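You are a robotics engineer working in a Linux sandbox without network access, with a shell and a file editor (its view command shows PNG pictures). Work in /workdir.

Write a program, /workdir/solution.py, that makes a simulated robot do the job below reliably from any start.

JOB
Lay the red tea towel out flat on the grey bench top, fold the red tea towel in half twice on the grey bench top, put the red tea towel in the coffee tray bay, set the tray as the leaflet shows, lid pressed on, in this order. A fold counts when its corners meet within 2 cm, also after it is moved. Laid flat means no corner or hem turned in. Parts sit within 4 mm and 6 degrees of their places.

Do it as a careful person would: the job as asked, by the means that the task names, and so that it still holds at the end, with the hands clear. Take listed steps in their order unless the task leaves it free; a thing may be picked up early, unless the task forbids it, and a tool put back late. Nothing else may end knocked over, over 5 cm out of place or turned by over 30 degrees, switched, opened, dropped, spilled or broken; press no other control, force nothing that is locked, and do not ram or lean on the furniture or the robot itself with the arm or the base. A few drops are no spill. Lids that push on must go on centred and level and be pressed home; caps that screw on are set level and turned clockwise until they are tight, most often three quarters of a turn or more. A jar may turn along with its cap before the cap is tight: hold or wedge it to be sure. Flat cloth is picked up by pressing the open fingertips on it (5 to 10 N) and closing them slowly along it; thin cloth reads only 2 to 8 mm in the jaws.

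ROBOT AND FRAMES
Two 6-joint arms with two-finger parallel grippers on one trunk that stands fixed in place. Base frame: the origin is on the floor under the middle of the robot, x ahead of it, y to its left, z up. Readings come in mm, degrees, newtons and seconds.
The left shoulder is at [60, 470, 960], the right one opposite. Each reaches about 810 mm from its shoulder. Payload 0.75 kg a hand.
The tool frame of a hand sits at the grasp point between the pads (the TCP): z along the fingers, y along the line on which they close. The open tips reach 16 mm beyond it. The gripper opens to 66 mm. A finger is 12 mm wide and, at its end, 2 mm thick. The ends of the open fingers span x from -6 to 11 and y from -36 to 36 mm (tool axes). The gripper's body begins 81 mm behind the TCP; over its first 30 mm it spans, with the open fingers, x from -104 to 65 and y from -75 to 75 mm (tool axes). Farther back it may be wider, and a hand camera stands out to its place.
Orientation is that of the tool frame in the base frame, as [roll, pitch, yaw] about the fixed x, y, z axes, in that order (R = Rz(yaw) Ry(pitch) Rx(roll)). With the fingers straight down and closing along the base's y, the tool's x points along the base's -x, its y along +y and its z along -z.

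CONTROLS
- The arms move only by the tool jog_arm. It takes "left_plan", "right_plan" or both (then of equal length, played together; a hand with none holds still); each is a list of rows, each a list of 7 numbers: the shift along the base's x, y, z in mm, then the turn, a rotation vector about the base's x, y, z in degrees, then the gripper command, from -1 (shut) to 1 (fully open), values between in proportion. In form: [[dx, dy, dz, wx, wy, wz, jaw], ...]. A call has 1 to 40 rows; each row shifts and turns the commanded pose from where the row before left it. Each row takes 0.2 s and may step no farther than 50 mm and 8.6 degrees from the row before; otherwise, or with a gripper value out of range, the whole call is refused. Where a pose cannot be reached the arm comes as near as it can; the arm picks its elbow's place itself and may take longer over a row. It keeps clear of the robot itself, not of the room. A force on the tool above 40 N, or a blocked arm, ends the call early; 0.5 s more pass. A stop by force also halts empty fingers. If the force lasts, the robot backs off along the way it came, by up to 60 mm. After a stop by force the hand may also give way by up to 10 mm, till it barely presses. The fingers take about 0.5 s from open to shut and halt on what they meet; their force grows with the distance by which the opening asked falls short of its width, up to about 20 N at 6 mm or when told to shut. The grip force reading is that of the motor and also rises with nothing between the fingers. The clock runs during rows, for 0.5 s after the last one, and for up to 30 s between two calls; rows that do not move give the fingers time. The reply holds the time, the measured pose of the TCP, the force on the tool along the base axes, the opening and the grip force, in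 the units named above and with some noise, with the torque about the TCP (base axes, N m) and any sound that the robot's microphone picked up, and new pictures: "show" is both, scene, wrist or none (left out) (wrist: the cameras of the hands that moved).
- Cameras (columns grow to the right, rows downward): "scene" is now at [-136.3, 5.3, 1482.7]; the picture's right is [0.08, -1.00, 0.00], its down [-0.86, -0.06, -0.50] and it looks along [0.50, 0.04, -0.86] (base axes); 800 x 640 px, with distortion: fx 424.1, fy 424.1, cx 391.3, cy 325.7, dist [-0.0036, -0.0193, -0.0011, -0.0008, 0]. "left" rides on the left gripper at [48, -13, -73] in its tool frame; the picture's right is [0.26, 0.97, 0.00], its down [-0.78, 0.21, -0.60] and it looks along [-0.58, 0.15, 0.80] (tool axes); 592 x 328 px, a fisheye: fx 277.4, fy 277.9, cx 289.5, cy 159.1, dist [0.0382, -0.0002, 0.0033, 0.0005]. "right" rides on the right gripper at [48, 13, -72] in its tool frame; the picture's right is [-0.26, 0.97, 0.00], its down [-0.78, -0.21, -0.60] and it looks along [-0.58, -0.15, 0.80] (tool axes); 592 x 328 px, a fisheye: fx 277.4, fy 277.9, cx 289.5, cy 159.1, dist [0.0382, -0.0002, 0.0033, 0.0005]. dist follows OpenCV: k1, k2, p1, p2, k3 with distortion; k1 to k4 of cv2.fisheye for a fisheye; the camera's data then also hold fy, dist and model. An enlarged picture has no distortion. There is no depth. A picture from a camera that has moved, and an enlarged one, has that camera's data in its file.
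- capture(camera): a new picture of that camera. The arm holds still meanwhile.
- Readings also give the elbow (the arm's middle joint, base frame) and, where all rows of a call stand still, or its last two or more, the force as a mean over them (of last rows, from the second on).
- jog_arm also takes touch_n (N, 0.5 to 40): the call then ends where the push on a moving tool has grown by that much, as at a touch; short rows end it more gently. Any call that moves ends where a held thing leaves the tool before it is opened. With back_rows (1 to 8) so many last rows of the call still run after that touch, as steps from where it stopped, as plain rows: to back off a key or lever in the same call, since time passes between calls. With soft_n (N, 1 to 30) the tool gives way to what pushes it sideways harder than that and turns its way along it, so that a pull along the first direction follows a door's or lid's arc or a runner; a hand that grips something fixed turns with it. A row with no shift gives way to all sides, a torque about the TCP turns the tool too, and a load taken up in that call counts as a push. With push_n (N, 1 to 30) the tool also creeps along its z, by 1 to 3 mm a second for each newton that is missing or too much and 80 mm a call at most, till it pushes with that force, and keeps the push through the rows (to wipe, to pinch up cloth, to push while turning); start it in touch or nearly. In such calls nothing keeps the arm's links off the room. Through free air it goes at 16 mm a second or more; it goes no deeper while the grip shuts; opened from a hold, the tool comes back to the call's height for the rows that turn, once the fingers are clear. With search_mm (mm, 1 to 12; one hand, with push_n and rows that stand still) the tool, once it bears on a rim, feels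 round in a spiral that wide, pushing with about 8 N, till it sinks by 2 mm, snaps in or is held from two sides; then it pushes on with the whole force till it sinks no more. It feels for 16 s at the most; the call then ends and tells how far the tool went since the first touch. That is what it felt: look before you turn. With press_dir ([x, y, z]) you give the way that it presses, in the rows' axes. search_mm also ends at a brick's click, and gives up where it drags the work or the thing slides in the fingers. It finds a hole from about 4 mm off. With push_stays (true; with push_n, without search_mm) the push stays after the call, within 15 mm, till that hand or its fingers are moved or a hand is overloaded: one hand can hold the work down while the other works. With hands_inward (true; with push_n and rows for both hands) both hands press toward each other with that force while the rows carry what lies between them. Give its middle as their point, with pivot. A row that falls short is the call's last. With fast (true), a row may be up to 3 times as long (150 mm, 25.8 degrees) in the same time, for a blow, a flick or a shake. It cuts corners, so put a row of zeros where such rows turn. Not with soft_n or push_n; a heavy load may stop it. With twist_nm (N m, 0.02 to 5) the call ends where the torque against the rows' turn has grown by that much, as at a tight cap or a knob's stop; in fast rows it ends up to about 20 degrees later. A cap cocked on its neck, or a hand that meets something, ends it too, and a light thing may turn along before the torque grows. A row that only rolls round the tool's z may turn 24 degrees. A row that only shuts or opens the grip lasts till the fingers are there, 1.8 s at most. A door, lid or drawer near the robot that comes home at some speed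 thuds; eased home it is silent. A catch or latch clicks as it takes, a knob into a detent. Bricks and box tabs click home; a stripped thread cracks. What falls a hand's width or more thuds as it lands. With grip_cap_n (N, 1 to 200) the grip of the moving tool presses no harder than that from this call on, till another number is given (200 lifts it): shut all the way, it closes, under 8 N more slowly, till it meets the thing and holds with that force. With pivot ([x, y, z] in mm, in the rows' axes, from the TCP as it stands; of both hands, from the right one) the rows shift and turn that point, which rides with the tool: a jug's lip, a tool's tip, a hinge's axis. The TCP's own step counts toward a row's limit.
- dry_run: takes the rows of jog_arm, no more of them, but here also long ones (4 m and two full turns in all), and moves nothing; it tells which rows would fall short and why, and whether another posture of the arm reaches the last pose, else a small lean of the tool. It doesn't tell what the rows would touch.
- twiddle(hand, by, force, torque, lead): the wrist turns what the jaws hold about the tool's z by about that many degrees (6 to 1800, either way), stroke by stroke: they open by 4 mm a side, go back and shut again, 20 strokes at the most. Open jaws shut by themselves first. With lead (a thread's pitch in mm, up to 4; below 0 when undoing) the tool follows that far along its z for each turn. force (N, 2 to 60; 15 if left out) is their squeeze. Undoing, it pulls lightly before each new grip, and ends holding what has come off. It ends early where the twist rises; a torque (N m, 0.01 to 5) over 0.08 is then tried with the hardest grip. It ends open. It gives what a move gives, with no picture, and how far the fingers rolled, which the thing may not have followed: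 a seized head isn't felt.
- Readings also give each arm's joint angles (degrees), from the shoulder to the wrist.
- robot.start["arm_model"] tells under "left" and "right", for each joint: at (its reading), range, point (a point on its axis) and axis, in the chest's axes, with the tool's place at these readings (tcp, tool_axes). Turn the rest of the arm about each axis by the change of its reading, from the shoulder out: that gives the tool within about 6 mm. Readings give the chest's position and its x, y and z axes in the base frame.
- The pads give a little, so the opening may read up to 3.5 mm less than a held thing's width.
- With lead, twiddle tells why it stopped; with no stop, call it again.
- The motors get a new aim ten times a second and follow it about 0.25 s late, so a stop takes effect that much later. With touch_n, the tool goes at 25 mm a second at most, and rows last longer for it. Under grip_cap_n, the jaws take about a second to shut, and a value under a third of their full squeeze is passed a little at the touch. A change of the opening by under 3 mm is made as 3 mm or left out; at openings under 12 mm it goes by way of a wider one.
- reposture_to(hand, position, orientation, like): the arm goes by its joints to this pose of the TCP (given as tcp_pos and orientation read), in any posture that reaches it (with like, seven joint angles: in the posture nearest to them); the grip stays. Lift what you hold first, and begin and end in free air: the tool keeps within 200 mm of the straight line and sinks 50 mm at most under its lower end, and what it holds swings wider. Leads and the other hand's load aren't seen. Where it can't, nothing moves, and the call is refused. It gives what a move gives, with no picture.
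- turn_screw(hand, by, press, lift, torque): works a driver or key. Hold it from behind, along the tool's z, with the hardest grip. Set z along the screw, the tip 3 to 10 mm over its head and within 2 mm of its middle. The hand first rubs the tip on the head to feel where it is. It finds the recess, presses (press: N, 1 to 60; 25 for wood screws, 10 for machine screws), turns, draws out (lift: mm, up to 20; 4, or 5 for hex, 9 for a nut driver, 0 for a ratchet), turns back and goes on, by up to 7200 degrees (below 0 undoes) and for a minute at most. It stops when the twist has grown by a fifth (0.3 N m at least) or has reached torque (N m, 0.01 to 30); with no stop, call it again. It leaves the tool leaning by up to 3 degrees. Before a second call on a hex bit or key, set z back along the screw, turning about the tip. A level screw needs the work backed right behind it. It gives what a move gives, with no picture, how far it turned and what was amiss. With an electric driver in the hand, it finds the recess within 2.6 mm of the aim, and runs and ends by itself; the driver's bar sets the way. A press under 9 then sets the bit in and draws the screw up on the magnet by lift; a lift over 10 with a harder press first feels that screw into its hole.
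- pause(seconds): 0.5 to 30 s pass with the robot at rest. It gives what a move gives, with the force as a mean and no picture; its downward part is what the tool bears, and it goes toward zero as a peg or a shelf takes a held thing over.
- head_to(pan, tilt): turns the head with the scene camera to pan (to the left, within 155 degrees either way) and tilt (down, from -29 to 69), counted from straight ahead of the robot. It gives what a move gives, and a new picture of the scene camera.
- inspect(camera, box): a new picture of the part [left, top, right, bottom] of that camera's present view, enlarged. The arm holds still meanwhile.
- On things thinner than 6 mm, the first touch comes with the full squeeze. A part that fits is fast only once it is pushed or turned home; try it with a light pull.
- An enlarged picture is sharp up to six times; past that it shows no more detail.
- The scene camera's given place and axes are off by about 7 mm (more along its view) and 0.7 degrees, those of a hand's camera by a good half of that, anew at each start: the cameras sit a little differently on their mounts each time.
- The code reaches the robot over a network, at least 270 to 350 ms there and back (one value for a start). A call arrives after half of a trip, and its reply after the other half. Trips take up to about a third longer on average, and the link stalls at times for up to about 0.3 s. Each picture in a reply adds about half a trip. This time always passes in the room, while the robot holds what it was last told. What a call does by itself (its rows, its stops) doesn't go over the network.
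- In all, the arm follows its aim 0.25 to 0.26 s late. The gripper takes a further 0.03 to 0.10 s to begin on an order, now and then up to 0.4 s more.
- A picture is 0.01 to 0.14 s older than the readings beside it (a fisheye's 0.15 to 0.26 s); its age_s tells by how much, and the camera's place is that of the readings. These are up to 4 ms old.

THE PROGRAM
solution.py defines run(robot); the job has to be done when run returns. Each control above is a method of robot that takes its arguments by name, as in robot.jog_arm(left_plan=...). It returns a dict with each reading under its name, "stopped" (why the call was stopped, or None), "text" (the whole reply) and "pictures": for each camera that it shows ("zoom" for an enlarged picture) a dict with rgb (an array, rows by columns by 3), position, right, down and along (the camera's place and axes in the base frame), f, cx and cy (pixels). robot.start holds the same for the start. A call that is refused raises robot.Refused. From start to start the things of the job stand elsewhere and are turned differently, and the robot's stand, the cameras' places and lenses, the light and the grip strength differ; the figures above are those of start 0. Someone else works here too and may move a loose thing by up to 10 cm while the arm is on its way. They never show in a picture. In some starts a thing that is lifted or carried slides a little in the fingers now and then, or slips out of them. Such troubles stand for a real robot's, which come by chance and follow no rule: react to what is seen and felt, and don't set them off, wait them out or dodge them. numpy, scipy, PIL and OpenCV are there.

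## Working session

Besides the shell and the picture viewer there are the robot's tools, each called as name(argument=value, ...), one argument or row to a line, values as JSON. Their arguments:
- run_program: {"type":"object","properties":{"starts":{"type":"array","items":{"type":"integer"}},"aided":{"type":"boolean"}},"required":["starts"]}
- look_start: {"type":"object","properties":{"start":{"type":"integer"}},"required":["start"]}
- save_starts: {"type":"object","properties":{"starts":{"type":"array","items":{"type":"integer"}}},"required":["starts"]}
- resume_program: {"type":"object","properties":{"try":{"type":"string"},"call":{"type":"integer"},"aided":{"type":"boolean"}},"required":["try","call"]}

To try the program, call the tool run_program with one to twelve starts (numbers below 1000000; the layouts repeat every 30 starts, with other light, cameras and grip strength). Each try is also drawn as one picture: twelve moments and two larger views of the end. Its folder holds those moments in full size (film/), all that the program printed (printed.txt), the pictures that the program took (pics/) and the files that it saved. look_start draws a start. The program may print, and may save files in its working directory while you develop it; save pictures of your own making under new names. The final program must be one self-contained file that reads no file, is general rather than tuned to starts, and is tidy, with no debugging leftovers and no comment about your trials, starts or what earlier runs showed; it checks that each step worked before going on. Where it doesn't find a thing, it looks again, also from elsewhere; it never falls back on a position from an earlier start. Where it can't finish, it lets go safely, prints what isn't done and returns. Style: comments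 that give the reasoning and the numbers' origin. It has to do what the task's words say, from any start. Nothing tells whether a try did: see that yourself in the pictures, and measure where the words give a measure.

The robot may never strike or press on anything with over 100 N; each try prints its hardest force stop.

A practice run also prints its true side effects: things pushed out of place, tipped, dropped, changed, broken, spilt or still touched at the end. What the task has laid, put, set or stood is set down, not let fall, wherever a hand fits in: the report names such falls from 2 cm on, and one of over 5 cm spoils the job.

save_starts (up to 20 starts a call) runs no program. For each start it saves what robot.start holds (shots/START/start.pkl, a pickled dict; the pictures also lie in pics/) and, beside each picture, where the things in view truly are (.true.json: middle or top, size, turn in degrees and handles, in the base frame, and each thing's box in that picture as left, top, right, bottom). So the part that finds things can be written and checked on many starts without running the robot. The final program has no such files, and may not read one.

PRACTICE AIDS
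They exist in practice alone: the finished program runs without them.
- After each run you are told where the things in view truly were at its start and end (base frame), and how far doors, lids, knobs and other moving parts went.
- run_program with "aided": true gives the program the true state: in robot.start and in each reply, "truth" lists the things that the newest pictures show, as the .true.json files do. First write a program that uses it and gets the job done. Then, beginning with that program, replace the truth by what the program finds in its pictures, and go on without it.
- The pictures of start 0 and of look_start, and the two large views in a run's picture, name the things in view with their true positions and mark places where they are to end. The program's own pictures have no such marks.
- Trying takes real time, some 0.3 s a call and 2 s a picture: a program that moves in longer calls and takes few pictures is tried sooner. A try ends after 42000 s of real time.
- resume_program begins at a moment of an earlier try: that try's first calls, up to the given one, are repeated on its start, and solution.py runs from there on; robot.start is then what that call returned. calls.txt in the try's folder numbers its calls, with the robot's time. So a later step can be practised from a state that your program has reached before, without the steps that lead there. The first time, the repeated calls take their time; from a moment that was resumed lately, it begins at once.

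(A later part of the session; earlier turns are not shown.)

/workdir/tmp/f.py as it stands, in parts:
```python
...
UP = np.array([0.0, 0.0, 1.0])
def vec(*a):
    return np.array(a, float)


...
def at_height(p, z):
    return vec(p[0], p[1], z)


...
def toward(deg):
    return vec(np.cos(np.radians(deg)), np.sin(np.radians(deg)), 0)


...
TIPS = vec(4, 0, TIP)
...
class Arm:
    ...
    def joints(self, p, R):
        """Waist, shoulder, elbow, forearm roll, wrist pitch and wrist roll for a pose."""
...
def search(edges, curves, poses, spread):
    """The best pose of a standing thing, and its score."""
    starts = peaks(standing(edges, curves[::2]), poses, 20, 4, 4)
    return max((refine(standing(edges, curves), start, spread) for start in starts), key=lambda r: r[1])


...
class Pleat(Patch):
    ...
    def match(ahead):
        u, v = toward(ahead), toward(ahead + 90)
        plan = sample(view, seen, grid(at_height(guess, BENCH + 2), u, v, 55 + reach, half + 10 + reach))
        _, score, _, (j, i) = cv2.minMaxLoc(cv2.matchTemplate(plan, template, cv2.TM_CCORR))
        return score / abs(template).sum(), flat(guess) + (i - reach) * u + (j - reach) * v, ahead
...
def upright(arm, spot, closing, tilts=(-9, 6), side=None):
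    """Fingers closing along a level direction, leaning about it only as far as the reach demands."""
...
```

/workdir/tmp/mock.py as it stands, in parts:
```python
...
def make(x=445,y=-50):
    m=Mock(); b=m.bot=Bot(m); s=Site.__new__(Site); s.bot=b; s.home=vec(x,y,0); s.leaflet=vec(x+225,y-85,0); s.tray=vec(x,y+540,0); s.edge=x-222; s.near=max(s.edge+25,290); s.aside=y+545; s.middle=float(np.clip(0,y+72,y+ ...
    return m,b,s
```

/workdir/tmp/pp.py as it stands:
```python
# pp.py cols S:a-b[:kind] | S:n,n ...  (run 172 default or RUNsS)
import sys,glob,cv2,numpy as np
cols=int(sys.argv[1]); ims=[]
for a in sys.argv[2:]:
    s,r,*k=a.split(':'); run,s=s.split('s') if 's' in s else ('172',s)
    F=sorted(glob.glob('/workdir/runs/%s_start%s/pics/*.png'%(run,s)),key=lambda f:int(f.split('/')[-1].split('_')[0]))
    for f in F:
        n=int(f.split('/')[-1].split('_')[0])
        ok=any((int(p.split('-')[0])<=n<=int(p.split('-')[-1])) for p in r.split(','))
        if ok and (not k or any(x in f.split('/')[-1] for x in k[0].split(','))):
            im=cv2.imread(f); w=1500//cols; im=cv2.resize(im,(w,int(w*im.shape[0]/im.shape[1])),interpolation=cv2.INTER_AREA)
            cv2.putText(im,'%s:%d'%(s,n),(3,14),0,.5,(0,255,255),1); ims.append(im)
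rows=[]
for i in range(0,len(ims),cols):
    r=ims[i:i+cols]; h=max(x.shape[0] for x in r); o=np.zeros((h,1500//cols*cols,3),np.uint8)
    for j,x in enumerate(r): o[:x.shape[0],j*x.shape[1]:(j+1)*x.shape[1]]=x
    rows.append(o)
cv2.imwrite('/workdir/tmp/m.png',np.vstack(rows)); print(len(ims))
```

View /workdir/tmp/m.png

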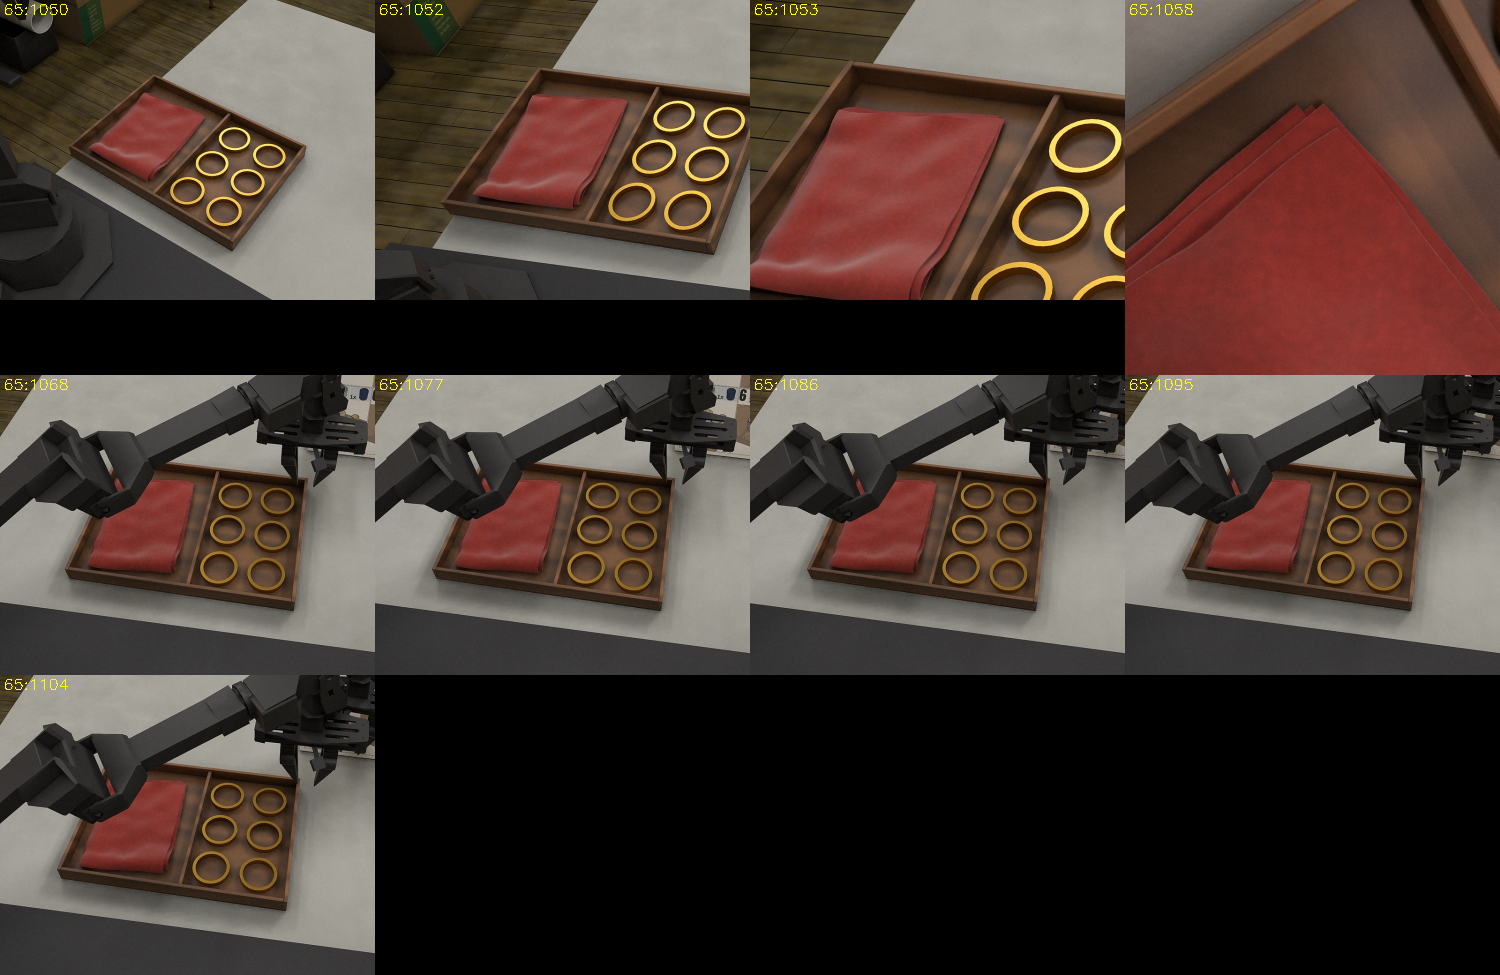

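```bash
cd /workdir; cat tmp/mock.py | head -70; cat > tmp/t1.py <<'E'
_n=[0]
def L(*a): pass
exec(open('/workdir/tmp/mock.py').read())
np.set_printoptions(precision=1,suppress=True)
m,b,s=make(395,-100); a=b.left
for x in (390,395,400,405,410,445,495):
  for y in (-4,3):
    tips=vec(x,y,759); R=upright(a,tips,toward(90),[0],180); p=tips-R@TIPS
    print(x,y,'lean %.0f'%np.degrees(np.arccos(-R[2,2])),a.joints(p,R),a.joints(p+45*UP,R),a.joints(at_height(p,900),R))
E
python3 tmp/t1.py
```

```text
import json,sys,os
os.makedirs('/tmp/mock',exist_ok=True); src=open('/workdir/solution.py').read(); os.chdir('/tmp/mock'); exec(compile(src,'/workdir/solution.py','exec'))
L=lambda *a:print(*a)
class Mock:
    class Refused(Exception): pass
    def __init__(s):
        s.p={'left':vec(300,680,1040),'right':vec(300,-680,1040)}; s.R={a:down(180) for a in s.p}; s.w={a:66. for a in s.p}; s.t=0
        s.rect=(vec(437,0,0),0,295,392); s.scene=json.load(open('/workdir/runs/163_start57/pics/'+sorted([f for f in os.listdir('/workdir/runs/163_start57/pics') if f.endswith('scene.json')])[5])); s.start=s.rep(); s.start['pictures']={'scene':s.pic('scene')}
    def rep(s):
        r=dict(clock=s.t,stopped=None,text='',pictures={})
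        for a in s.p: r.update({a+'_tcp_pos':s.p[a]-vec(0,0,6),a+'_orientation':Rotation.from_matrix(s.R[a]).as_euler('xyz',degrees=True),a+'_gripper_width':max(s.w[a],1.6),a+'_grasp_force':20,a+'_ft_force':[0,0,0],a+'_torque':[0,0,0],a+'_joint angles':[0,0,0,0,0,50,0]})
        return r
    def pic(s,c,box=None):
        if c=='scene': j=dict(s.scene)
        else:
            k=1 if c=='left' else -1; R=s.R[c]; j=dict(position=s.p[c]-vec(0,0,6)+R@vec(48,-13*k,-73),right=R@vec(.26*k,.97,0),down=R@vec(-.78,.21*k,-.6),along=R@vec(-.58,.15*k,.8),f=277.4,cx=289.5,cy=159.1,dist=[.038,0,0,0],model='fisheye')
        h,w=(640,800) if c=='scene' else (328,592)
        if box: z=800/(box[2]-box[0]); j.update(f=j['f']*z,fy=j['f']*z,cx=(j['cx']-box[0])*z,cy=(j['cy']-box[1])*z,dist=[0]*5)
        j['rgb']=np.full((h,w,3),170,np.uint8); P_=View(j).on_level(np.stack(np.meshgrid(np.arange(w),np.arange(h)),-1),741)
        m,hd,a,b=s.rect; q=abs((P_-m)@about_z(hd)); j['rgb'][(q[...,0]<a/2)&(q[...,1]<b/2)]=(190,60,55); j['rgb']+=np.random.randint(0,5,j['rgb'].shape).astype(np.uint8); return j
    def jog_arm(s,left_plan=None,right_plan=None,**k):
        for a,pl in (('left',left_plan),('right',right_plan)):
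            if pl is None: continue
            assert 0<len(pl)<=40 and (left_plan is None or right_plan is None or len(left_plan)==len(right_plan)); bad=None
            for r in (pl[:11] if 'twist_nm' in k else pl):
                assert np.linalg.norm(r[:3])<=50 and np.linalg.norm(r[3:6])<=8.6 and abs(r[6])<=1,r
                s.p[a]=s.p[a]+r[:3]; s.R[a]=Rotation.from_rotvec(r[3:6],degrees=True).as_matrix()@s.R[a]; s.w[a]=(r[6]+1)*33
                A=getattr(s.bot,a); q=A.joints(s.p[a],s.R[a])
                if q[1]>70 or abs(q[3])>172 or not 4<q[4]<126 or abs(q[5])>175: bad=q.round()
                body=s.p[a]+np.array([[x,y,z] for x,y in ((-104,0),(65,0),(0,75),(0,-75)) for z in (-81,-111)])@s.R[a].T
                if ((body[:,0]<205)&(body[:,2]<840)).any() or body[:,2].min()<750: bad='body',body.min(0).round()
            if bad is not None: print('   LIMIT',_n[0]+1,a,bad,s.p[a].round())
            if 'push_n' in k: s.p[a][2]+=746-min((s.p[a]+s.R[a]@vec(4,y*s.w[a]/2,16))[2] for y in (1,-1))
        s.t+=.2*len(left_plan or right_plan)+.9; return s.rep()
    def capture(s,camera): s.t+=.6; r=s.rep(); r['pictures'][camera]=s.pic(camera); return r
    def head_to(s,**k): return s.capture('scene')
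    def inspect(s,camera,box): s.t+=.6; r=s.rep(); r['pictures']['zoom']=s.pic(camera,box); return r
    def pause(s,seconds): s.t+=seconds; return s.rep()
def make(x=445,y=-50):
    m=Mock(); b=m.bot=Bot(m); s=Site.__new__(Site); s.bot=b; s.home=vec(x,y,0); s.leaflet=vec(x+225,y-85,0); s.tray=vec(x,y+540,0); s.edge=x-222; s.near=max(s.edge+25,290); s.aside=y+545; s.middle=float(np.clip(0,y+72,y+134)); m.rect=(vec(s.near+147,s.middle,0),0,295,392)
    return m,b,s
390 -4 lean 0 [-54.8  60.6  44.9   0.   74.5 -54.8] [-54.8  57.1  43.    0.   79.9 -54.8] [-54.8  55.1  31.5   0.   93.4 -54.8]
390 3 lean 0 [-54.4  58.8  48.5   0.   72.7 -54.4] [-54.4  55.2  46.7   0.   78.1 -54.4] [-54.4  52.4  36.8   0.   90.8 -54.4]
395 -4 lean 0 [-54.4  61.6  43.    0.   75.5 -54.4] [-54.4  58.2  40.9   0.   80.9 -54.4] [-54.4  56.8  28.2   0.   95.  -54.4]
395 3 lean 0 [-54.   59.7  46.7   0.   73.6 -54. ] [-54.   56.2  44.8   0.   79.  -54. ] [-54.   53.7  34.2   0.   92.1 -54. ]
400 -4 lean 0 [-54.   62.6  40.9   0.   76.5 -54. ] [-54.   59.3  38.7   0.   82.  -54. ] [-54.   58.9  24.    0.   97.  -54. ]
400 3 lean 0 [-53.6  60.6  44.8   0.   74.6 -53.6] [-53.6  57.2  42.8   0.   80.  -53.6] [-53.6  55.2  31.3   0.   93.5 -53.6]
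405 -4 lean 0 [-53.6  63.7  38.6   0.   77.7 -53.6] [-53.6  60.6  36.2   0.   83.3 -53.6] [-53.6  62.3  17.4   0.  100.3 -53.6]
405 3 lean 0 [-53.2  61.6  42.8   0.   75.6 -53.2] [-53.2  58.3  40.7   0.   81.  -53.2] [-53.2  57.   27.9   0.   95.1 -53.2]
410 -4 lean 3 [-54.1  62.3  41.4   2.5  74.5 -54.8] [-54.1  59.   39.3   2.5  80.  -54.5] [-54.1  58.3  25.3   2.4  94.6 -53.9]
410 3 lean 0 [-52.8  62.7  40.6   0.   76.7 -52.8] [-52.8  59.4  38.4   0.   82.2 -52.8] [-52.8  59.2  23.5   0.   97.3 -52.8]
445 -4 lean 12 [-54.   62.9  40.9  10.4  69.3 -57.1] [-54.   59.5  39.   10.1  74.6 -56.1] [-54.   58.6  25.6   9.7  88.7 -53.6]
445 3 lean 9 [-52.7  63.2  40.1   7.5  71.4 -54.8] [-52.7  59.8  38.    7.3  76.8 -54.1] [-52.7  59.6  23.2   7.2  91.7 -52.2]
495 -4 lean 27 [-54.3  63.9  42.5  25.3  59.6 -64.6] [-54.3  60.   41.6  24.2  64.  -62.3] [-54.3  56.7  32.6  22.4  75.3 -57.1]
495 3 lean 24 [-53.1  63.6  42.2  21.8  61.1 -61.5] [-53.1  59.8  41.   20.9  65.7 -59.5] [-53.1  57.   31.2  19.4  77.6 -54.9]
```

```bash
cd /workdir; cat > tmp/ev.py <<'E'
# ev.py [RUN] : list of events with picture numbers
import sys,re,glob
def table(D):
    F=sorted(glob.glob(D+'/pics/*.png'),key=lambda f:int(f.split('/')[-1].split('_')[0])); F=[f for f in F if not f.split('/')[-1].startswith('000')]
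    C=[(int(l.split()[0]),float(l.split()[1])) for l in open(D+'/calls.txt') if re.search('capture|inspect|head_to',l)]
    assert len(C)==len(F),(len(C),len(F))
    return [(c,t,int(f.split('/')[-1].split('_')[0]),f.split('_')[-1][:-4],f) for (c,t),f in zip(C,F)]
def events(D):
    return [(float(m[1]),m[2]) for m in (re.match(r'After (\d+) s, (.*?)\. Start',l) for l in open(D+'/printed.txt')) if m]
if __name__=='__main__':
  for D in sorted(glob.glob('/workdir/runs/%s_*'%sys.argv[1])):
    T=table(D)
    for t,e in events(D):
        if re.search(sys.argv[2],e):
            B=[r for r in T if r[1]<=t+.6][-int(sys.argv[3]):]
            print(D[-2:],int(t),e[:34],' '.join('%d%s'%(r[2],r[3][0]) for r in B))
E
python3 tmp/ev.py 172 scoop 22
```

```text
61 346 a corner could not be scooped up 88l 90l 102s 103z 109r 110r 116r 134s 135z 145s 146z 148l 149l 155l 165r 166r 170r 175r 181r 182r 185r 190r
62 2083 a corner could not be scooped up 1066r 1067r 1070r 1075r 1077r 1079r 1085l 1086l 1089l 1094l 1096l 1098l 1100l 1102l 1109l 1110l 1113l 1118l 1120l 1122l 1124l 1126l
62 2403 a corner could not be scooped up 1188l 1196l 1197l 1202l 1210l 1211l 1216l 1234s 1235z 1244s 1245z 1247l 1248l 1253l 1262r 1263r 1266r 1271r 1276r 1277r 1280r 1285r
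63 3140 a corner could not be scooped up 1557l 1559l 1561l 1563l 1567l 1568r 1579s 1580z 1589s 1590z 1592l 1593l 1598l 1605r 1606r 1609r 1614r 1616r 1622r 1623r 1626r 1631r
66 429 a corner could not be scooped up 167r 172r 175r 177r 184l 185l 188l 194l 196l 198l 200l 202l 204l 206l 213l 214l 217l 222l 225l 227l 229l 231l
66 1028 a corner could not be scooped up 485r 487r 493l 494l 497l 503l 505l 507l 509l 511l 513l 515l 517l 523l 524l 527l 533l 535l 537l 539l 541l 543l
66 1397 a corner could not be scooped up 668r 670r 677l 678l 681l 686l 688l 690l 692l 694l 696l 698l 700l 704l 705l 708l 714l 716l 718l 720l 722l 724l
67 961 a corner could not be scooped up 439l 441l 443l 446l 448l 452l 453r 464s 465z 474s 475z 477l 478l 483l 492r 493r 497r 502r 507r 508r 511r 516r
67 1256 a corner could not be scooped up 566l 568l 577s 578z 583l 584l 589l 605s 606z 615s 616z 618l 619l 624l 633r 634r 637r 642r 648r 649r 652r 657r
67 1616 a corner could not be scooped up 760l 762l 771s 772z 777r 778r 783r 798s 799z 808s 809z 811l 812l 817l 826r 827r 830r 835r 840r 841r 844r 850r
67 2189 a corner could not be scooped up 1054l 1056l 1058l 1060l 1062l 1066l 1067r 1078s 1079z 1088s 1089z 1091l 1092l 1097l 1106r 1107r 1110r 1115r 1120r 1121r 1124r 1129r
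67 2699 a corner could not be scooped up 1307l 1309l 1311l 1313l 1315l 1319l 1320r 1331s 1332z 1341s 1342z 1344l 1345l 1350l 1358r 1359r 1362r 1367r 1372r 1373r 1376r 1381r
67 3332 a corner could not be scooped up 1620l 1622l 1626l 1627r 1638s 1639z 1648s 1649z 1651l 1652l 1657l 1663r 1664r 1667r 1672r 1674r 1676r 1678r 1684r 1685r 1688r 1693r
67 6274 a corner could not be scooped up 3093l 3094l 3099l 3114s 3115z 3124s 3125z 3127l 3128l 3133l 3142r 3143r 3146r 3151r 3156r 3157r 3160r 3165r 3167r 3169r 3171r 3173r
68 1094 a corner could not be scooped up 477l 479l 488s 489z 494l 495l 500l 515s 516z 525s 526z 528l 529l 534l 540r 541r 544r 550r 555r 556r 559r 564r
69 1129 a corner could not be scooped up 525l 527l 529l 531l 533l 537l 538r 549s 550z 559s 560z 562l 563l 568l 577r 578r 581r 587r 592r 593r 596r 601r
69 2851 a corner could not be scooped up 1423l 1425l 1427l 1429l 1431l 1435l 1436r 1448s 1449z 1458s 1459z 1461l 1462l 1467l 1476r 1477r 1480r 1485r 1490r 1491r 1494r 1499r
69 3381 a corner could not be scooped up 1678l 1680l 1682l 1684l 1686l 1690l 1691r 1702s 1703z 1712s 1713z 1715l 1716l 1721l 1728r 1729r 1732r 1737r 1742r 1743r 1746r 1751r
69 3827 a corner could not be scooped up 1881l 1883l 1892s 1893z 1898l 1899l 1904l 1921s 1922z 1931s 1932z 1934l 1935l 1940l 1949r 1950r 1953r 1958r 1963r 1964r 1967r 1972r
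69 4382 a corner could not be scooped up 2167l 2169l 2171l 2173l 2175l 2179l 2180r 2191s 2192z 2201s 2202z 2204l 2205l 2210l 2216r 2217r 2220r 2225r 2230r 2231r 2234r 2239r
69 4753 a corner could not be scooped up 2317l 2319l 2328s 2329z 2334l 2335l 2340l 2357s 2358z 2367s 2368z 2370l 2371l 2376l 2385r 2386r 2389r 2394r 2399r 2400r 2403r 2408r
69 5788 a corner could not be scooped up 2848l 2853l 2870s 2871z 2880s 2881z 2883l 2884l 2889l 2896r 2897r 2900r 2905r 2907r 2909r 2911r 2913r 2915r 2921r 2922r 2925r 2930r
69 6136 a corner could not be scooped up 3006r 3008r 3017s 3018z 3023r 3024r 3029r 3044s 3045z 3054s 3055z 3057l 3058l 3063l 3070r 3071r 3074r 3079r 3084r 3085r 3088r 3093r
70 3535 a corner could not be scooped up 1777r 1786s 1787z 1792l 1793l 1798l 1813s 1814z 1823s 1824z 1826l 1827l 1832l 1841r 1842r 1845r 1850r 1852r 1858r 1859r 1862r 1867r
70 4082 a corner could not be scooped up 2055r 2066s 2067z 2076s 2077z 2079l 2080l 2085l 2092r 2093r 2096r 2101r 2103r 2105r 2111r 2112r 2115r 2120r 2122r 2124r 2126r 2128r
```

```bash
cd /workdir; python3 tmp/pp.py 5 67:475,483,493,497,502 67:616,624,634,637,642 67:1089,1097,1107,1110,1115 69:560,568,578,581,587 69:1459,1467,1477,1480,1485 69:1932,1940,1950,1953,1958 61:146,155,166,170,175
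```

```text
35
```

View /workdir/tmp/m.png

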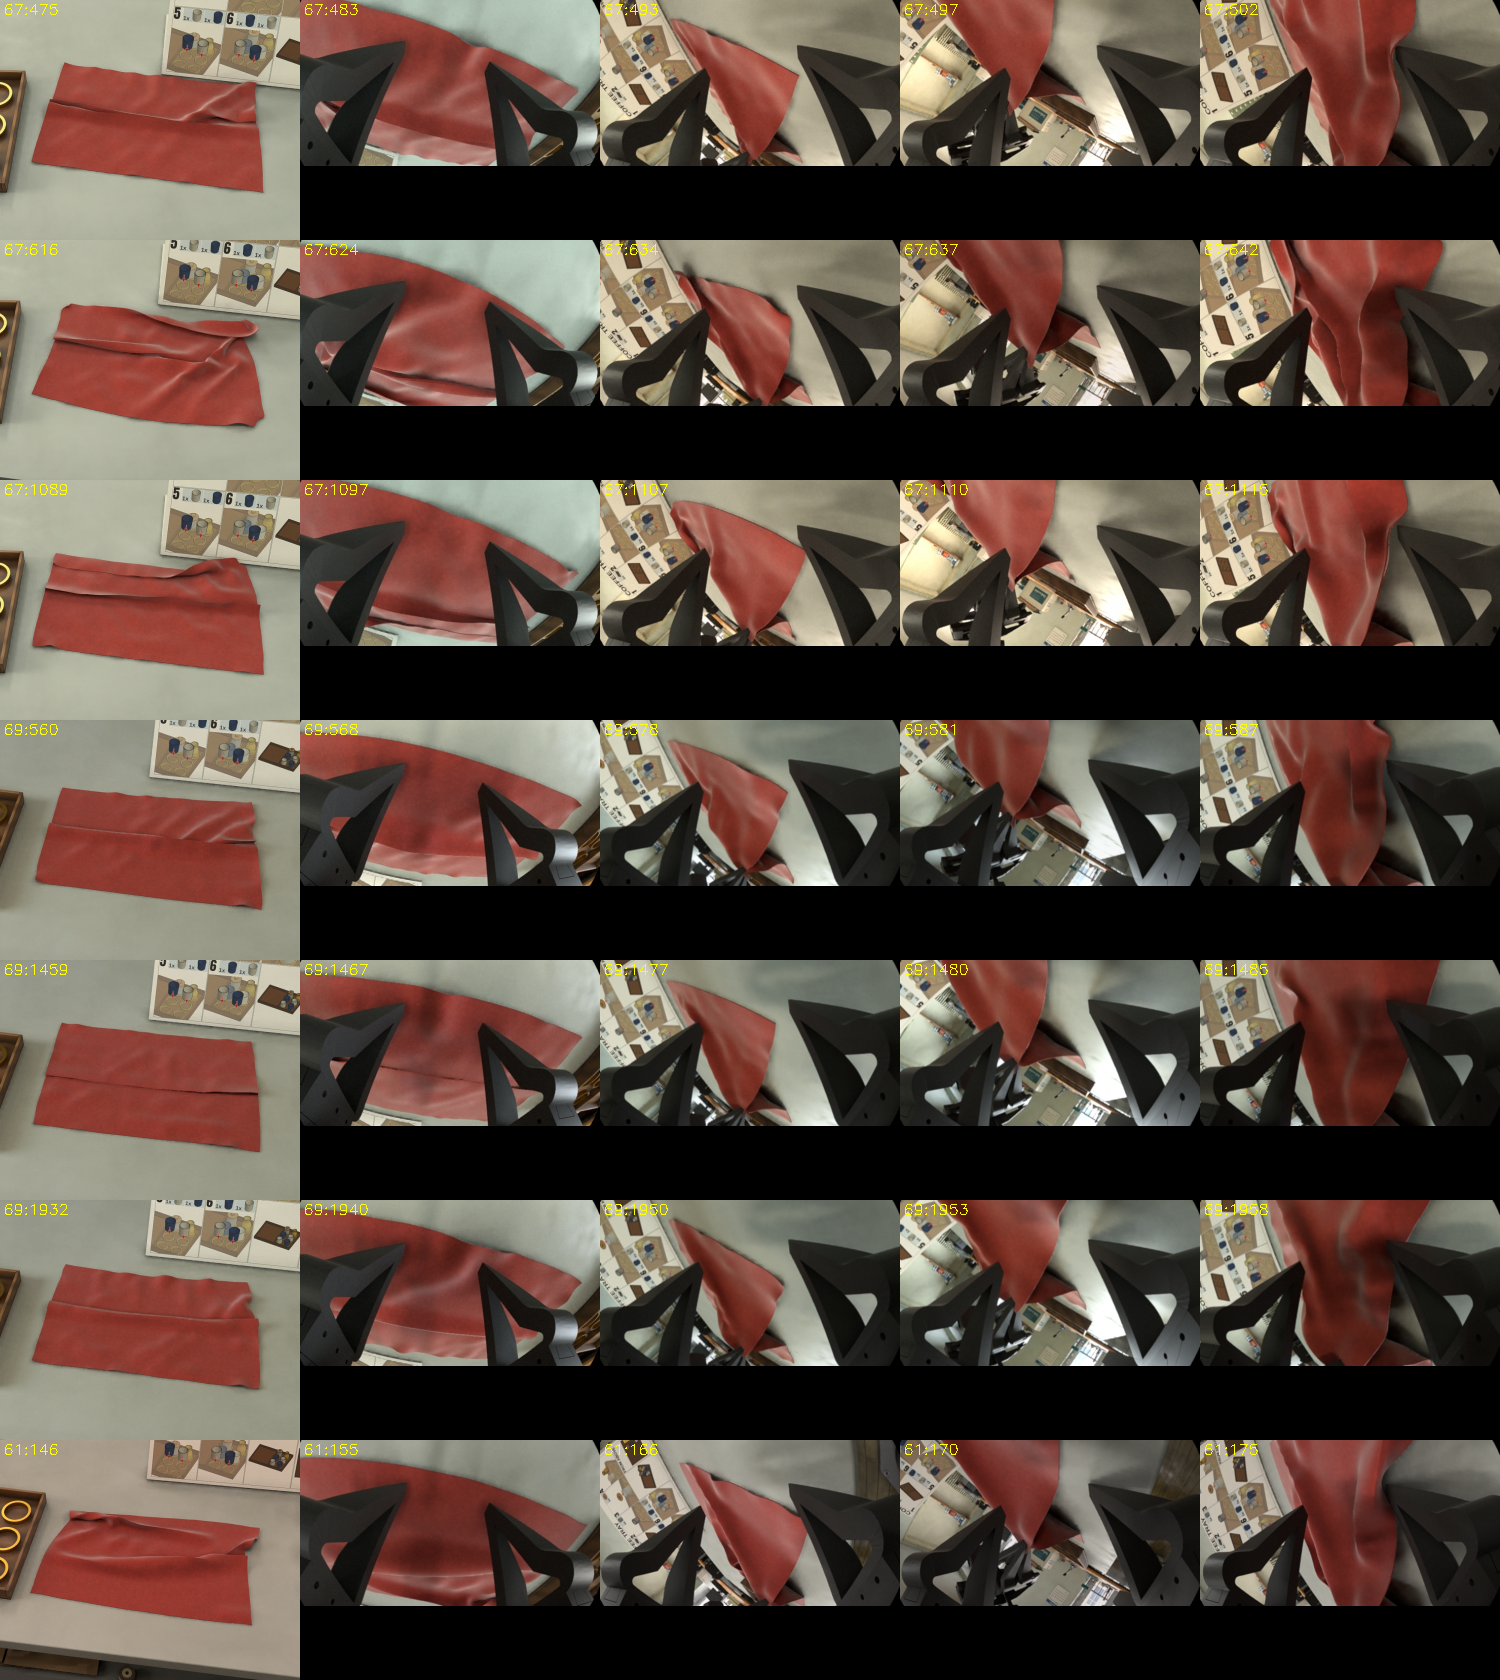

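```bash
cd /workdir; cat dev/see.py
```

```text
# ---------------------------------------------------------------------------
# Seeing the towel
# ---------------------------------------------------------------------------

# The towel's size when it lies flat, measured in the head's picture.
LENGTH, WIDTH = 392.0, 295.0


def red(view, tint=0.33):
    """Red cloth: green and blue both far under red and close to each other, unlike wood."""
    r, g, b = np.moveaxis(cv2.GaussianBlur(view.rgb, (0, 0), 0.8).astype(np.float32) + 4, -1, 0)
    mask = (r - g > 0.17 * r) & (np.abs(g - b) < tint * (r - g)) & (r > 35)
    return cv2.morphologyEx(mask.astype(np.uint8), cv2.MORPH_OPEN, np.ones((3, 3), np.uint8))


def votes(view):
    """1 on cloth, -1 on bare bench, 0 where the dark fingers hide which it is."""
    cloth, light = red(view), view.rgb.max(2)
    bare = (light > 0.4 * np.percentile(light, 90)) & (cloth == 0)
    return cloth.astype(np.float32) - cv2.erode(bare.astype(np.uint8), np.ones((3, 3), np.uint8))


def sample(view, image, points):
    uv = view.pixel(points).astype(np.float32)
    return cv2.remap(image, uv[..., 0], uv[..., 1], cv2.INTER_LINEAR)


def grid(origin, u, v, rows, columns):
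    """Points a millimetre apart, so many to either side of an origin along two directions."""
    a, b = np.mgrid[-rows:rows + 1, -columns:columns + 1]
    return origin + a[..., None] * u + b[..., None] * v


def outlines(mask, least=150):
    """Outlines of the patches of a mask, the largest first."""
    found = cv2.findContours(mask, cv2.RETR_EXTERNAL, cv2.CHAIN_APPROX_NONE)[0]
    return [c[:, 0].astype(float) for c in sorted(found, key=cv2.contourArea, reverse=True)
            if cv2.contourArea(c) >= least]


def meet(origins, rays):
    """The point nearest to some rays."""
    across = [np.eye(3) - np.outer(d, d) for d in rays]
    return np.linalg.solve(sum(across), sum(A @ o for A, o in zip(across, origins)))


def hanging_outline(view, plumb):
    """The outline of the hanging towel, on the upright plane through `plumb` that faces the camera.

    It comes into a hand's picture from above, which tells it from red things in the room behind."""
    facing = unit(flat(plumb - view.position))
    for outline in outlines(red(view)):
        d = view.ray(outline)
        points = view.position + d * ((plumb - view.position) @ facing / np.maximum(d @ facing, 0.05))[:, None]
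        if np.hypot(*(points - plumb)[:, :2].T).min() < 90 and (outline[:, 1].min() < 3 or not view.fisheye):
            return points
    raise Undone("the hanging towel is not in sight")


def lowest(points):
    return points[points[:, 2] < points[:, 2].min() + 1].mean(0)


class Corner:
    """A vertex of the towel's outline with the directions of the two edges that leave it."""

    def __init__(self, ring, i):
        self.tip, self.legs, middles = ring[i], [], []
        for way in (1, -1):
            leg = ring[(i + way * np.arange(5, 28)) % len(ring)]
            along = np.linalg.svd(leg - leg.mean(0))[2][0]
            self.legs.append(along * np.sign(along @ (leg[-1] - leg[0])))
            middles.append(leg.mean(0))
        self.angle = float(np.degrees(np.arccos(np.clip(self.legs[0] @ self.legs[1], -1, 1))))
        self.point = meet(middles, self.legs) if 40 < self.angle < 140 else self.tip
        self.blunt = dist(self.point, self.tip)


def evenly(outline, pitch):
    """An outline with its points so many mm apart, running anticlockwise."""
    run = np.append(0, np.cumsum(np.linalg.norm(np.diff(outline, axis=0), axis=1)))
    ring = np.column_stack([np.interp(np.arange(0, run[-1], pitch), run, outline[:, k]) for k in range(3)])
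    return ring if cv2.contourArea(ring[:, :2].astype(np.float32), oriented=True) > 0 else ring[::-1]


def vertices(ring, reach):
    """Where an outline turns outward by over 34 degrees within so many points to either side. Wavy hems stay under that."""
    back, on = ring - np.roll(ring, reach, 0), np.roll(ring, -reach, 0) - ring
    bend = np.degrees(np.arctan2(np.cross(back, on)[:, 2], (back * on).sum(1)))
    return np.flatnonzero((bend == ndimage.maximum_filter1d(bend, 2 * reach + 1, mode="wrap")) & (bend > 34))


class Spread:
    """The towel as it lies on the bench: its outline and the corners of that."""

    def __init__(self, view, z=BENCH + 2):
        self.view = view
        patches = [view.on_level(outline, z) for outline in outlines(red(view))]
        # Red things beyond the arms' reach are not the towel.
        patches = [p for p in patches if (abs(np.median(p, 0)[:2] - (480, 100)) < (330, 700)).all()]
        if not patches:
            raise Undone("the towel is not in sight on the bench")
        self.outline = ndimage.gaussian_filter1d(patches[0], 1.5, axis=0, mode="wrap")
        self.ring = evenly(self.outline, 2)
        self.area = cv2.contourArea(self.ring[:, :2].astype(np.float32))
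        self.corners = [Corner(self.ring, i) for i in vertices(self.ring, 12)]

    def depth(self, point):
        """How far a point lies inside the outline."""
        return cv2.pointPolygonTest(self.ring[:, :2].astype(np.float32), (float(point[0]), float(point[1])), True)

    def quad(self, ahead=0):
        """The corners near left, near right, far left and far right, looking along a heading."""
        if len(self.corners) < 4:
            raise Undone("the towel does not show four corners")
        return [max(self.corners, key=lambda c: c.point @ toward(ahead + off)) for off in (135, -135, 45, -45)]


class Hem:
    """Where to pinch a hem: `along` mm from its corner, the inner finger `depth` mm onto the cloth."""

    # How far the hand follows the inner finger in closing (0 to 1), how high it then rises (mm), how hard it presses (N).
    sweep, rise, push = 1, 30, 6

    def __init__(self, corner, leg, other_leg, along=22, depth=24):
        self.corner, self.leg, self.other_leg = flat(corner), unit(flat(leg)), unit(flat(other_leg))
        self.inward = np.cross(UP, self.leg) * np.sign(np.cross(UP, self.leg) @ self.other_leg)
        self.along, self.depth = along, depth
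        self.shift = np.zeros(3)    # from where the head saw it to where the hand does

    width = property(lambda self: self.depth + 13)
    spot = property(lambda self: self.corner + self.along * self.leg + (self.depth - self.width / 2) * self.inward)
    grasp = property(lambda self: self.corner + self.along * self.leg + self.depth * self.inward)

    def align(self, view, reach, level=lambda p: BENCH + 2):
        """Move the corner to where a picture shows it; `level` gives the bench's height in that camera's frame."""
        wedge = grid(self.corner, self.leg, self.other_leg, 80, 80)
        off = grid(np.zeros(2), vec(1, 0), vec(0, 1), 80, 80)
        seen = sample(view, votes(view), wedge + np.multiply.outer(level(wedge), UP))
        gain = seen[::-1, ::-1].cumsum(0).cumsum(1)[::-1, ::-1] - 0.1 * (off * off).sum(-1)
        best = np.unravel_index(np.argmax(np.where(abs(off).max(-1) <= reach, gain, -np.inf)), gain.shape)
        shift = wedge[best] - self.corner
        self.corner, self.shift = wedge[best], self.shift + shift
        return shift

    def to_crease(self, view):
        """How far inward from the corner the cloth ends, as it shows against the bench."""
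        band = grid(self.corner + 40 * self.leg + 200 * self.inward + (BENCH + 2) * UP, self.inward, self.leg, 100, 15)
        return 100 + int(np.argmax(sample(view, votes(view), band).sum(1).cumsum()))


class Patch(Hem):
    """Where to pinch with both fingers on the cloth, which needs no aim."""

    def __init__(self, spot, closing):
        super().__init__(spot - 17 * closing, np.cross(UP, closing), closing, 0, 47)

    def align(self, view, reach, level=None):
        return np.zeros(3)


def hem_offset(view, point, inward, reach=35):
    """How far inward from a point the cloth begins."""
    band = grid(point, inward, np.cross(UP, inward), reach, 20)
    return int(np.argmin(sample(view, votes(view), band).sum(1).cumsum() + abs(np.arange(-reach, reach + 1)))) - reach


class Pleat(Patch):
    """Where to pinch up a pleat square to a hem, which makes an arch of the hem."""

    sweep, push = 0, 10

    def __init__(self, point, across):
        super().__init__(point + 14 * across, np.cross(UP, across))
        self.across = across

    def align(self, view, reach, level=lambda p: BENCH + 2):
        edge = self.spot - 14 * self.across
        shift = hem_offset(view, at_height(edge, level(edge)), self.across, reach) * self.across
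        self.corner = self.corner + shift
        return shift


def covered(arm, view, points):
    """Whether the hand's camera shows cloth at points given in tool axes. Its sheen counts too; no wood is that near."""
    return sample(view, red(view, 0.7).astype(np.float32), arm.p + points @ arm.R.T) > 0.5


def run_length(flags):
    """How many flags are set from the start on, passing over stray ones."""
    return int(np.argmax(np.append(0, np.where(flags, 1, -1).cumsum())))


def on_finger(arm):
    """How far up the lower finger the cloth lies, and how far its corner stands out toward the camera (40: out of sight)."""
    view, lower = arm.look(), vec(0, -np.sign(arm.R[2, 1]), 0)
    tip = TIPS + arm.width / 2 * lower
    depth = run_length(covered(arm, view, grid(tip + 0.5 * lower + vec(2, 0, -25), lower, vec(0, 0, -1), 0, 25))[0])
    plane = grid(tip + vec(30, 0, -np.clip(depth, 12, 30)), vec(1, 0, 0), lower, 24, 14)
    corner = max(plane[covered(arm, view, plane)], key=lambda p: p[0] + 1.7 * p @ lower, default=tip)
    return depth, corner[0] - tip[0] if view.pixel(arm.p + arm.R @ corner)[1] > 7 else 40


def overhang(arm):
    """How far the side hem stands out beyond the shut fingertips, toward the camera."""
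    return run_length(covered(arm, arm.look(), grid(TIPS + vec(27, 0, 5), vec(1, 0, 0), vec(0, 1, 0), 20, 7)).any(1)) + 7


def creases(view, points):
    """How plainly an edge runs along the rows of a grid of points, 0 to 1. A hem shows as a thin line even on cloth."""
    strip = sample(view, np.log(view.rgb.astype(np.float32) + 10), points)
    step = np.linalg.norm(ndimage.gaussian_filter(strip, (2.5, 1, 0), order=(0, 1, 0)), axis=2)
    return np.clip((step / np.median(step) - 2) / 3, 0, 1)


def hem_shows(view, start, way, length):
    """How much of a hem can be followed from a corner, 0 to 1."""
    seen = creases(view, grid(start + length / 2 * way, way, np.cross(UP, way), length // 2, 50))[::4]
    best = -0.3 * abs(np.arange(-50, 51.0))
    for row in seen:
        best = row + np.maximum(best, ndimage.maximum_filter1d(best, 3) - 0.15)
    return best.max() / len(seen)


def find_end(view, guess, ahead, width, reach=70):
    """The middle of a free end of the cloth and the heading in which it points, found by its three edges."""
    seen, half = votes(view), int(width / 2)
    a, b = np.mgrid[-55:56, -half - 10:half + 11]
    outside = np.maximum(a, abs(b) - width / 2)
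    template = np.where(abs(outside) < 10, -np.sign(outside), 0).astype(np.float32)

    def match(ahead):
        u, v = toward(ahead), toward(ahead + 90)
        plan = sample(view, seen, grid(at_height(guess, BENCH + 2), u, v, 55 + reach, half + 10 + reach))
        _, score, _, (j, i) = cv2.minMaxLoc(cv2.matchTemplate(plan, template, cv2.TM_CCORR))
        return score / abs(template).sum(), flat(guess) + (i - reach) * u + (j - reach) * v, ahead
    score, end, ahead = max(map(match, ahead + np.arange(-24, 25)), key=lambda found: found[0])
    L('   end %.2f'%score,end[:2],'%.0f'%ahead,'guess off',(end-guess)[:2]) #D
    if score < 0.3:
        raise Undone("the towel's far end does not lie flat")
    return end, ahead


class Piece:
    """The folded towel as the head sees it: the least rectangle round it, lengthwise along about a heading."""

    def __init__(self, spread, ahead):
        def extent(ahead):
            return np.percentile(spread.ring @ about_z(ahead)[:, :2], (3, 97), axis=0)
        self.spread = spread
        self.ahead = min(ahead + np.arange(-40, 40, 0.5), key=lambda ahead: np.ptp(extent(ahead), axis=0).prod())
        self.u, self.v = toward(self.ahead), toward(self.ahead + 90)
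        self.length, self.width = np.ptp(extent(self.ahead), axis=0)
        self.middle = extent(self.ahead).mean(0) @ (self.u, self.v)
        L('   piece',self.middle[:2],'%.0f  %.0f x %.0f fill %.3f'%(self.ahead,self.length,self.width,spread.area/self.length/self.width)) #D

    def corner(self, end, side):
        """The corner at the far (1) or near (-1) end, on the left (1) or right (-1) side."""
        return self.middle + end * self.length / 2 * self.u + side * self.width / 2 * self.v

    def gap(self, bot, ends, length, z=BENCH + 3):
        """How far apart the corners lie on the open, right side, for a piece that is to be so long.

        A layer that falls short shows its hem. One that overshoots hides the other, but makes the piece larger."""
        views = {end: bot.zoom(at_height(self.corner(end, -1) + 45 * (self.v - end * self.u), z), 133) for end in ends}
        seen = max(stagger(view, -end * self.u, self.v, z) for end, view in views.items())
        return max(seen, self.length - length - 4, self.width - WIDTH / 2 - 3)


def innermost_hem(view, start, edge, inward, reach, least):
    """How far inward from a start the last hem runs that goes about along an edge, or 0.

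    A hem on cloth is a faint but sharp step in brightness, which 44 mm of its length lift out of the weave.
    It has to be `least` times as plain as the weave's mean; what is much weaker than an edge beside it is only its echo."""
    light, steps = np.log(view.rgb[..., 0].astype(np.float32) + 10), []
    if view.f[0] > 4 * np.linalg.norm(start - view.position):   # finer than the half millimetres that are sampled
        light = cv2.GaussianBlur(light, (0, 0), 1.2)
    for slant in np.linspace(-0.4, 0.4, 21):
        way = unit(edge + slant * inward)
        strip = sample(view, light, grid(start + 22 * way + reach / 2 * inward, way / 2, inward / 2, 44, reach + 12))
        fine, broad = (ndimage.gaussian_filter(strip, (4, blur), order=(0, 1)) for blur in (1.1, 2.5))
        steps.append(abs(np.median(fine - broad, 0)))
    plain = np.max(steps, 0) / np.median(steps)
    peak, beside = (ndimage.maximum_filter1d(plain, size) for size in (9, 21))
    return np.flatnonzero(((plain > least) & (plain == peak) & (plain > beside / 4))[12:-12]).max(initial=0) / 2


def stagger(view, u, v, z, reach=84, least=8):
    """How far apart the layers end at the corner of the folded towel from which u and v point along its edges.

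    Layers that cross make steps in the outline, and the others show by their hems."""
    ring = evenly(Spread(view, z).outline, 0.5)
    close = np.linalg.norm(ring - ring[np.argmin(ring @ (u + v))], axis=1) < 42
    corner = at_height((ring[close] @ u).min() * u + (ring[close] @ v).min() * v, z)
    ends = [tuple(innermost_hem(view, corner + 14 * edge, edge, inward, reach, least) for edge, inward in ((v, u), (u, v)))]
    in_frame = (abs(view.pixel(ring) / view.rgb.shape[1::-1] - 0.5) < 0.48).all(1)
    ends += [((ring[i] - corner) @ u, (ring[i] - corner) @ v) for i in vertices(ring, 6) if close[i] and in_frame[i]]
    # A corner that is turned in leaves a crease across the corner.
    if innermost_hem(view, corner + 7 * u + 38 * v, unit(u - v), unit(u + v), reach // 2, 2 * least):
        ends.append((45, 45))
    # Some corners are hidden, so the truth lies between the greatest distance seen and the greatest that the hems allow.
    gap = (max(dist(a, b) for a in ends for b in ends) + np.hypot(*np.max(ends, 0))) / 2
    checked(_b[0], view, corner, u, v, ends, gap) #D
    return gap
```

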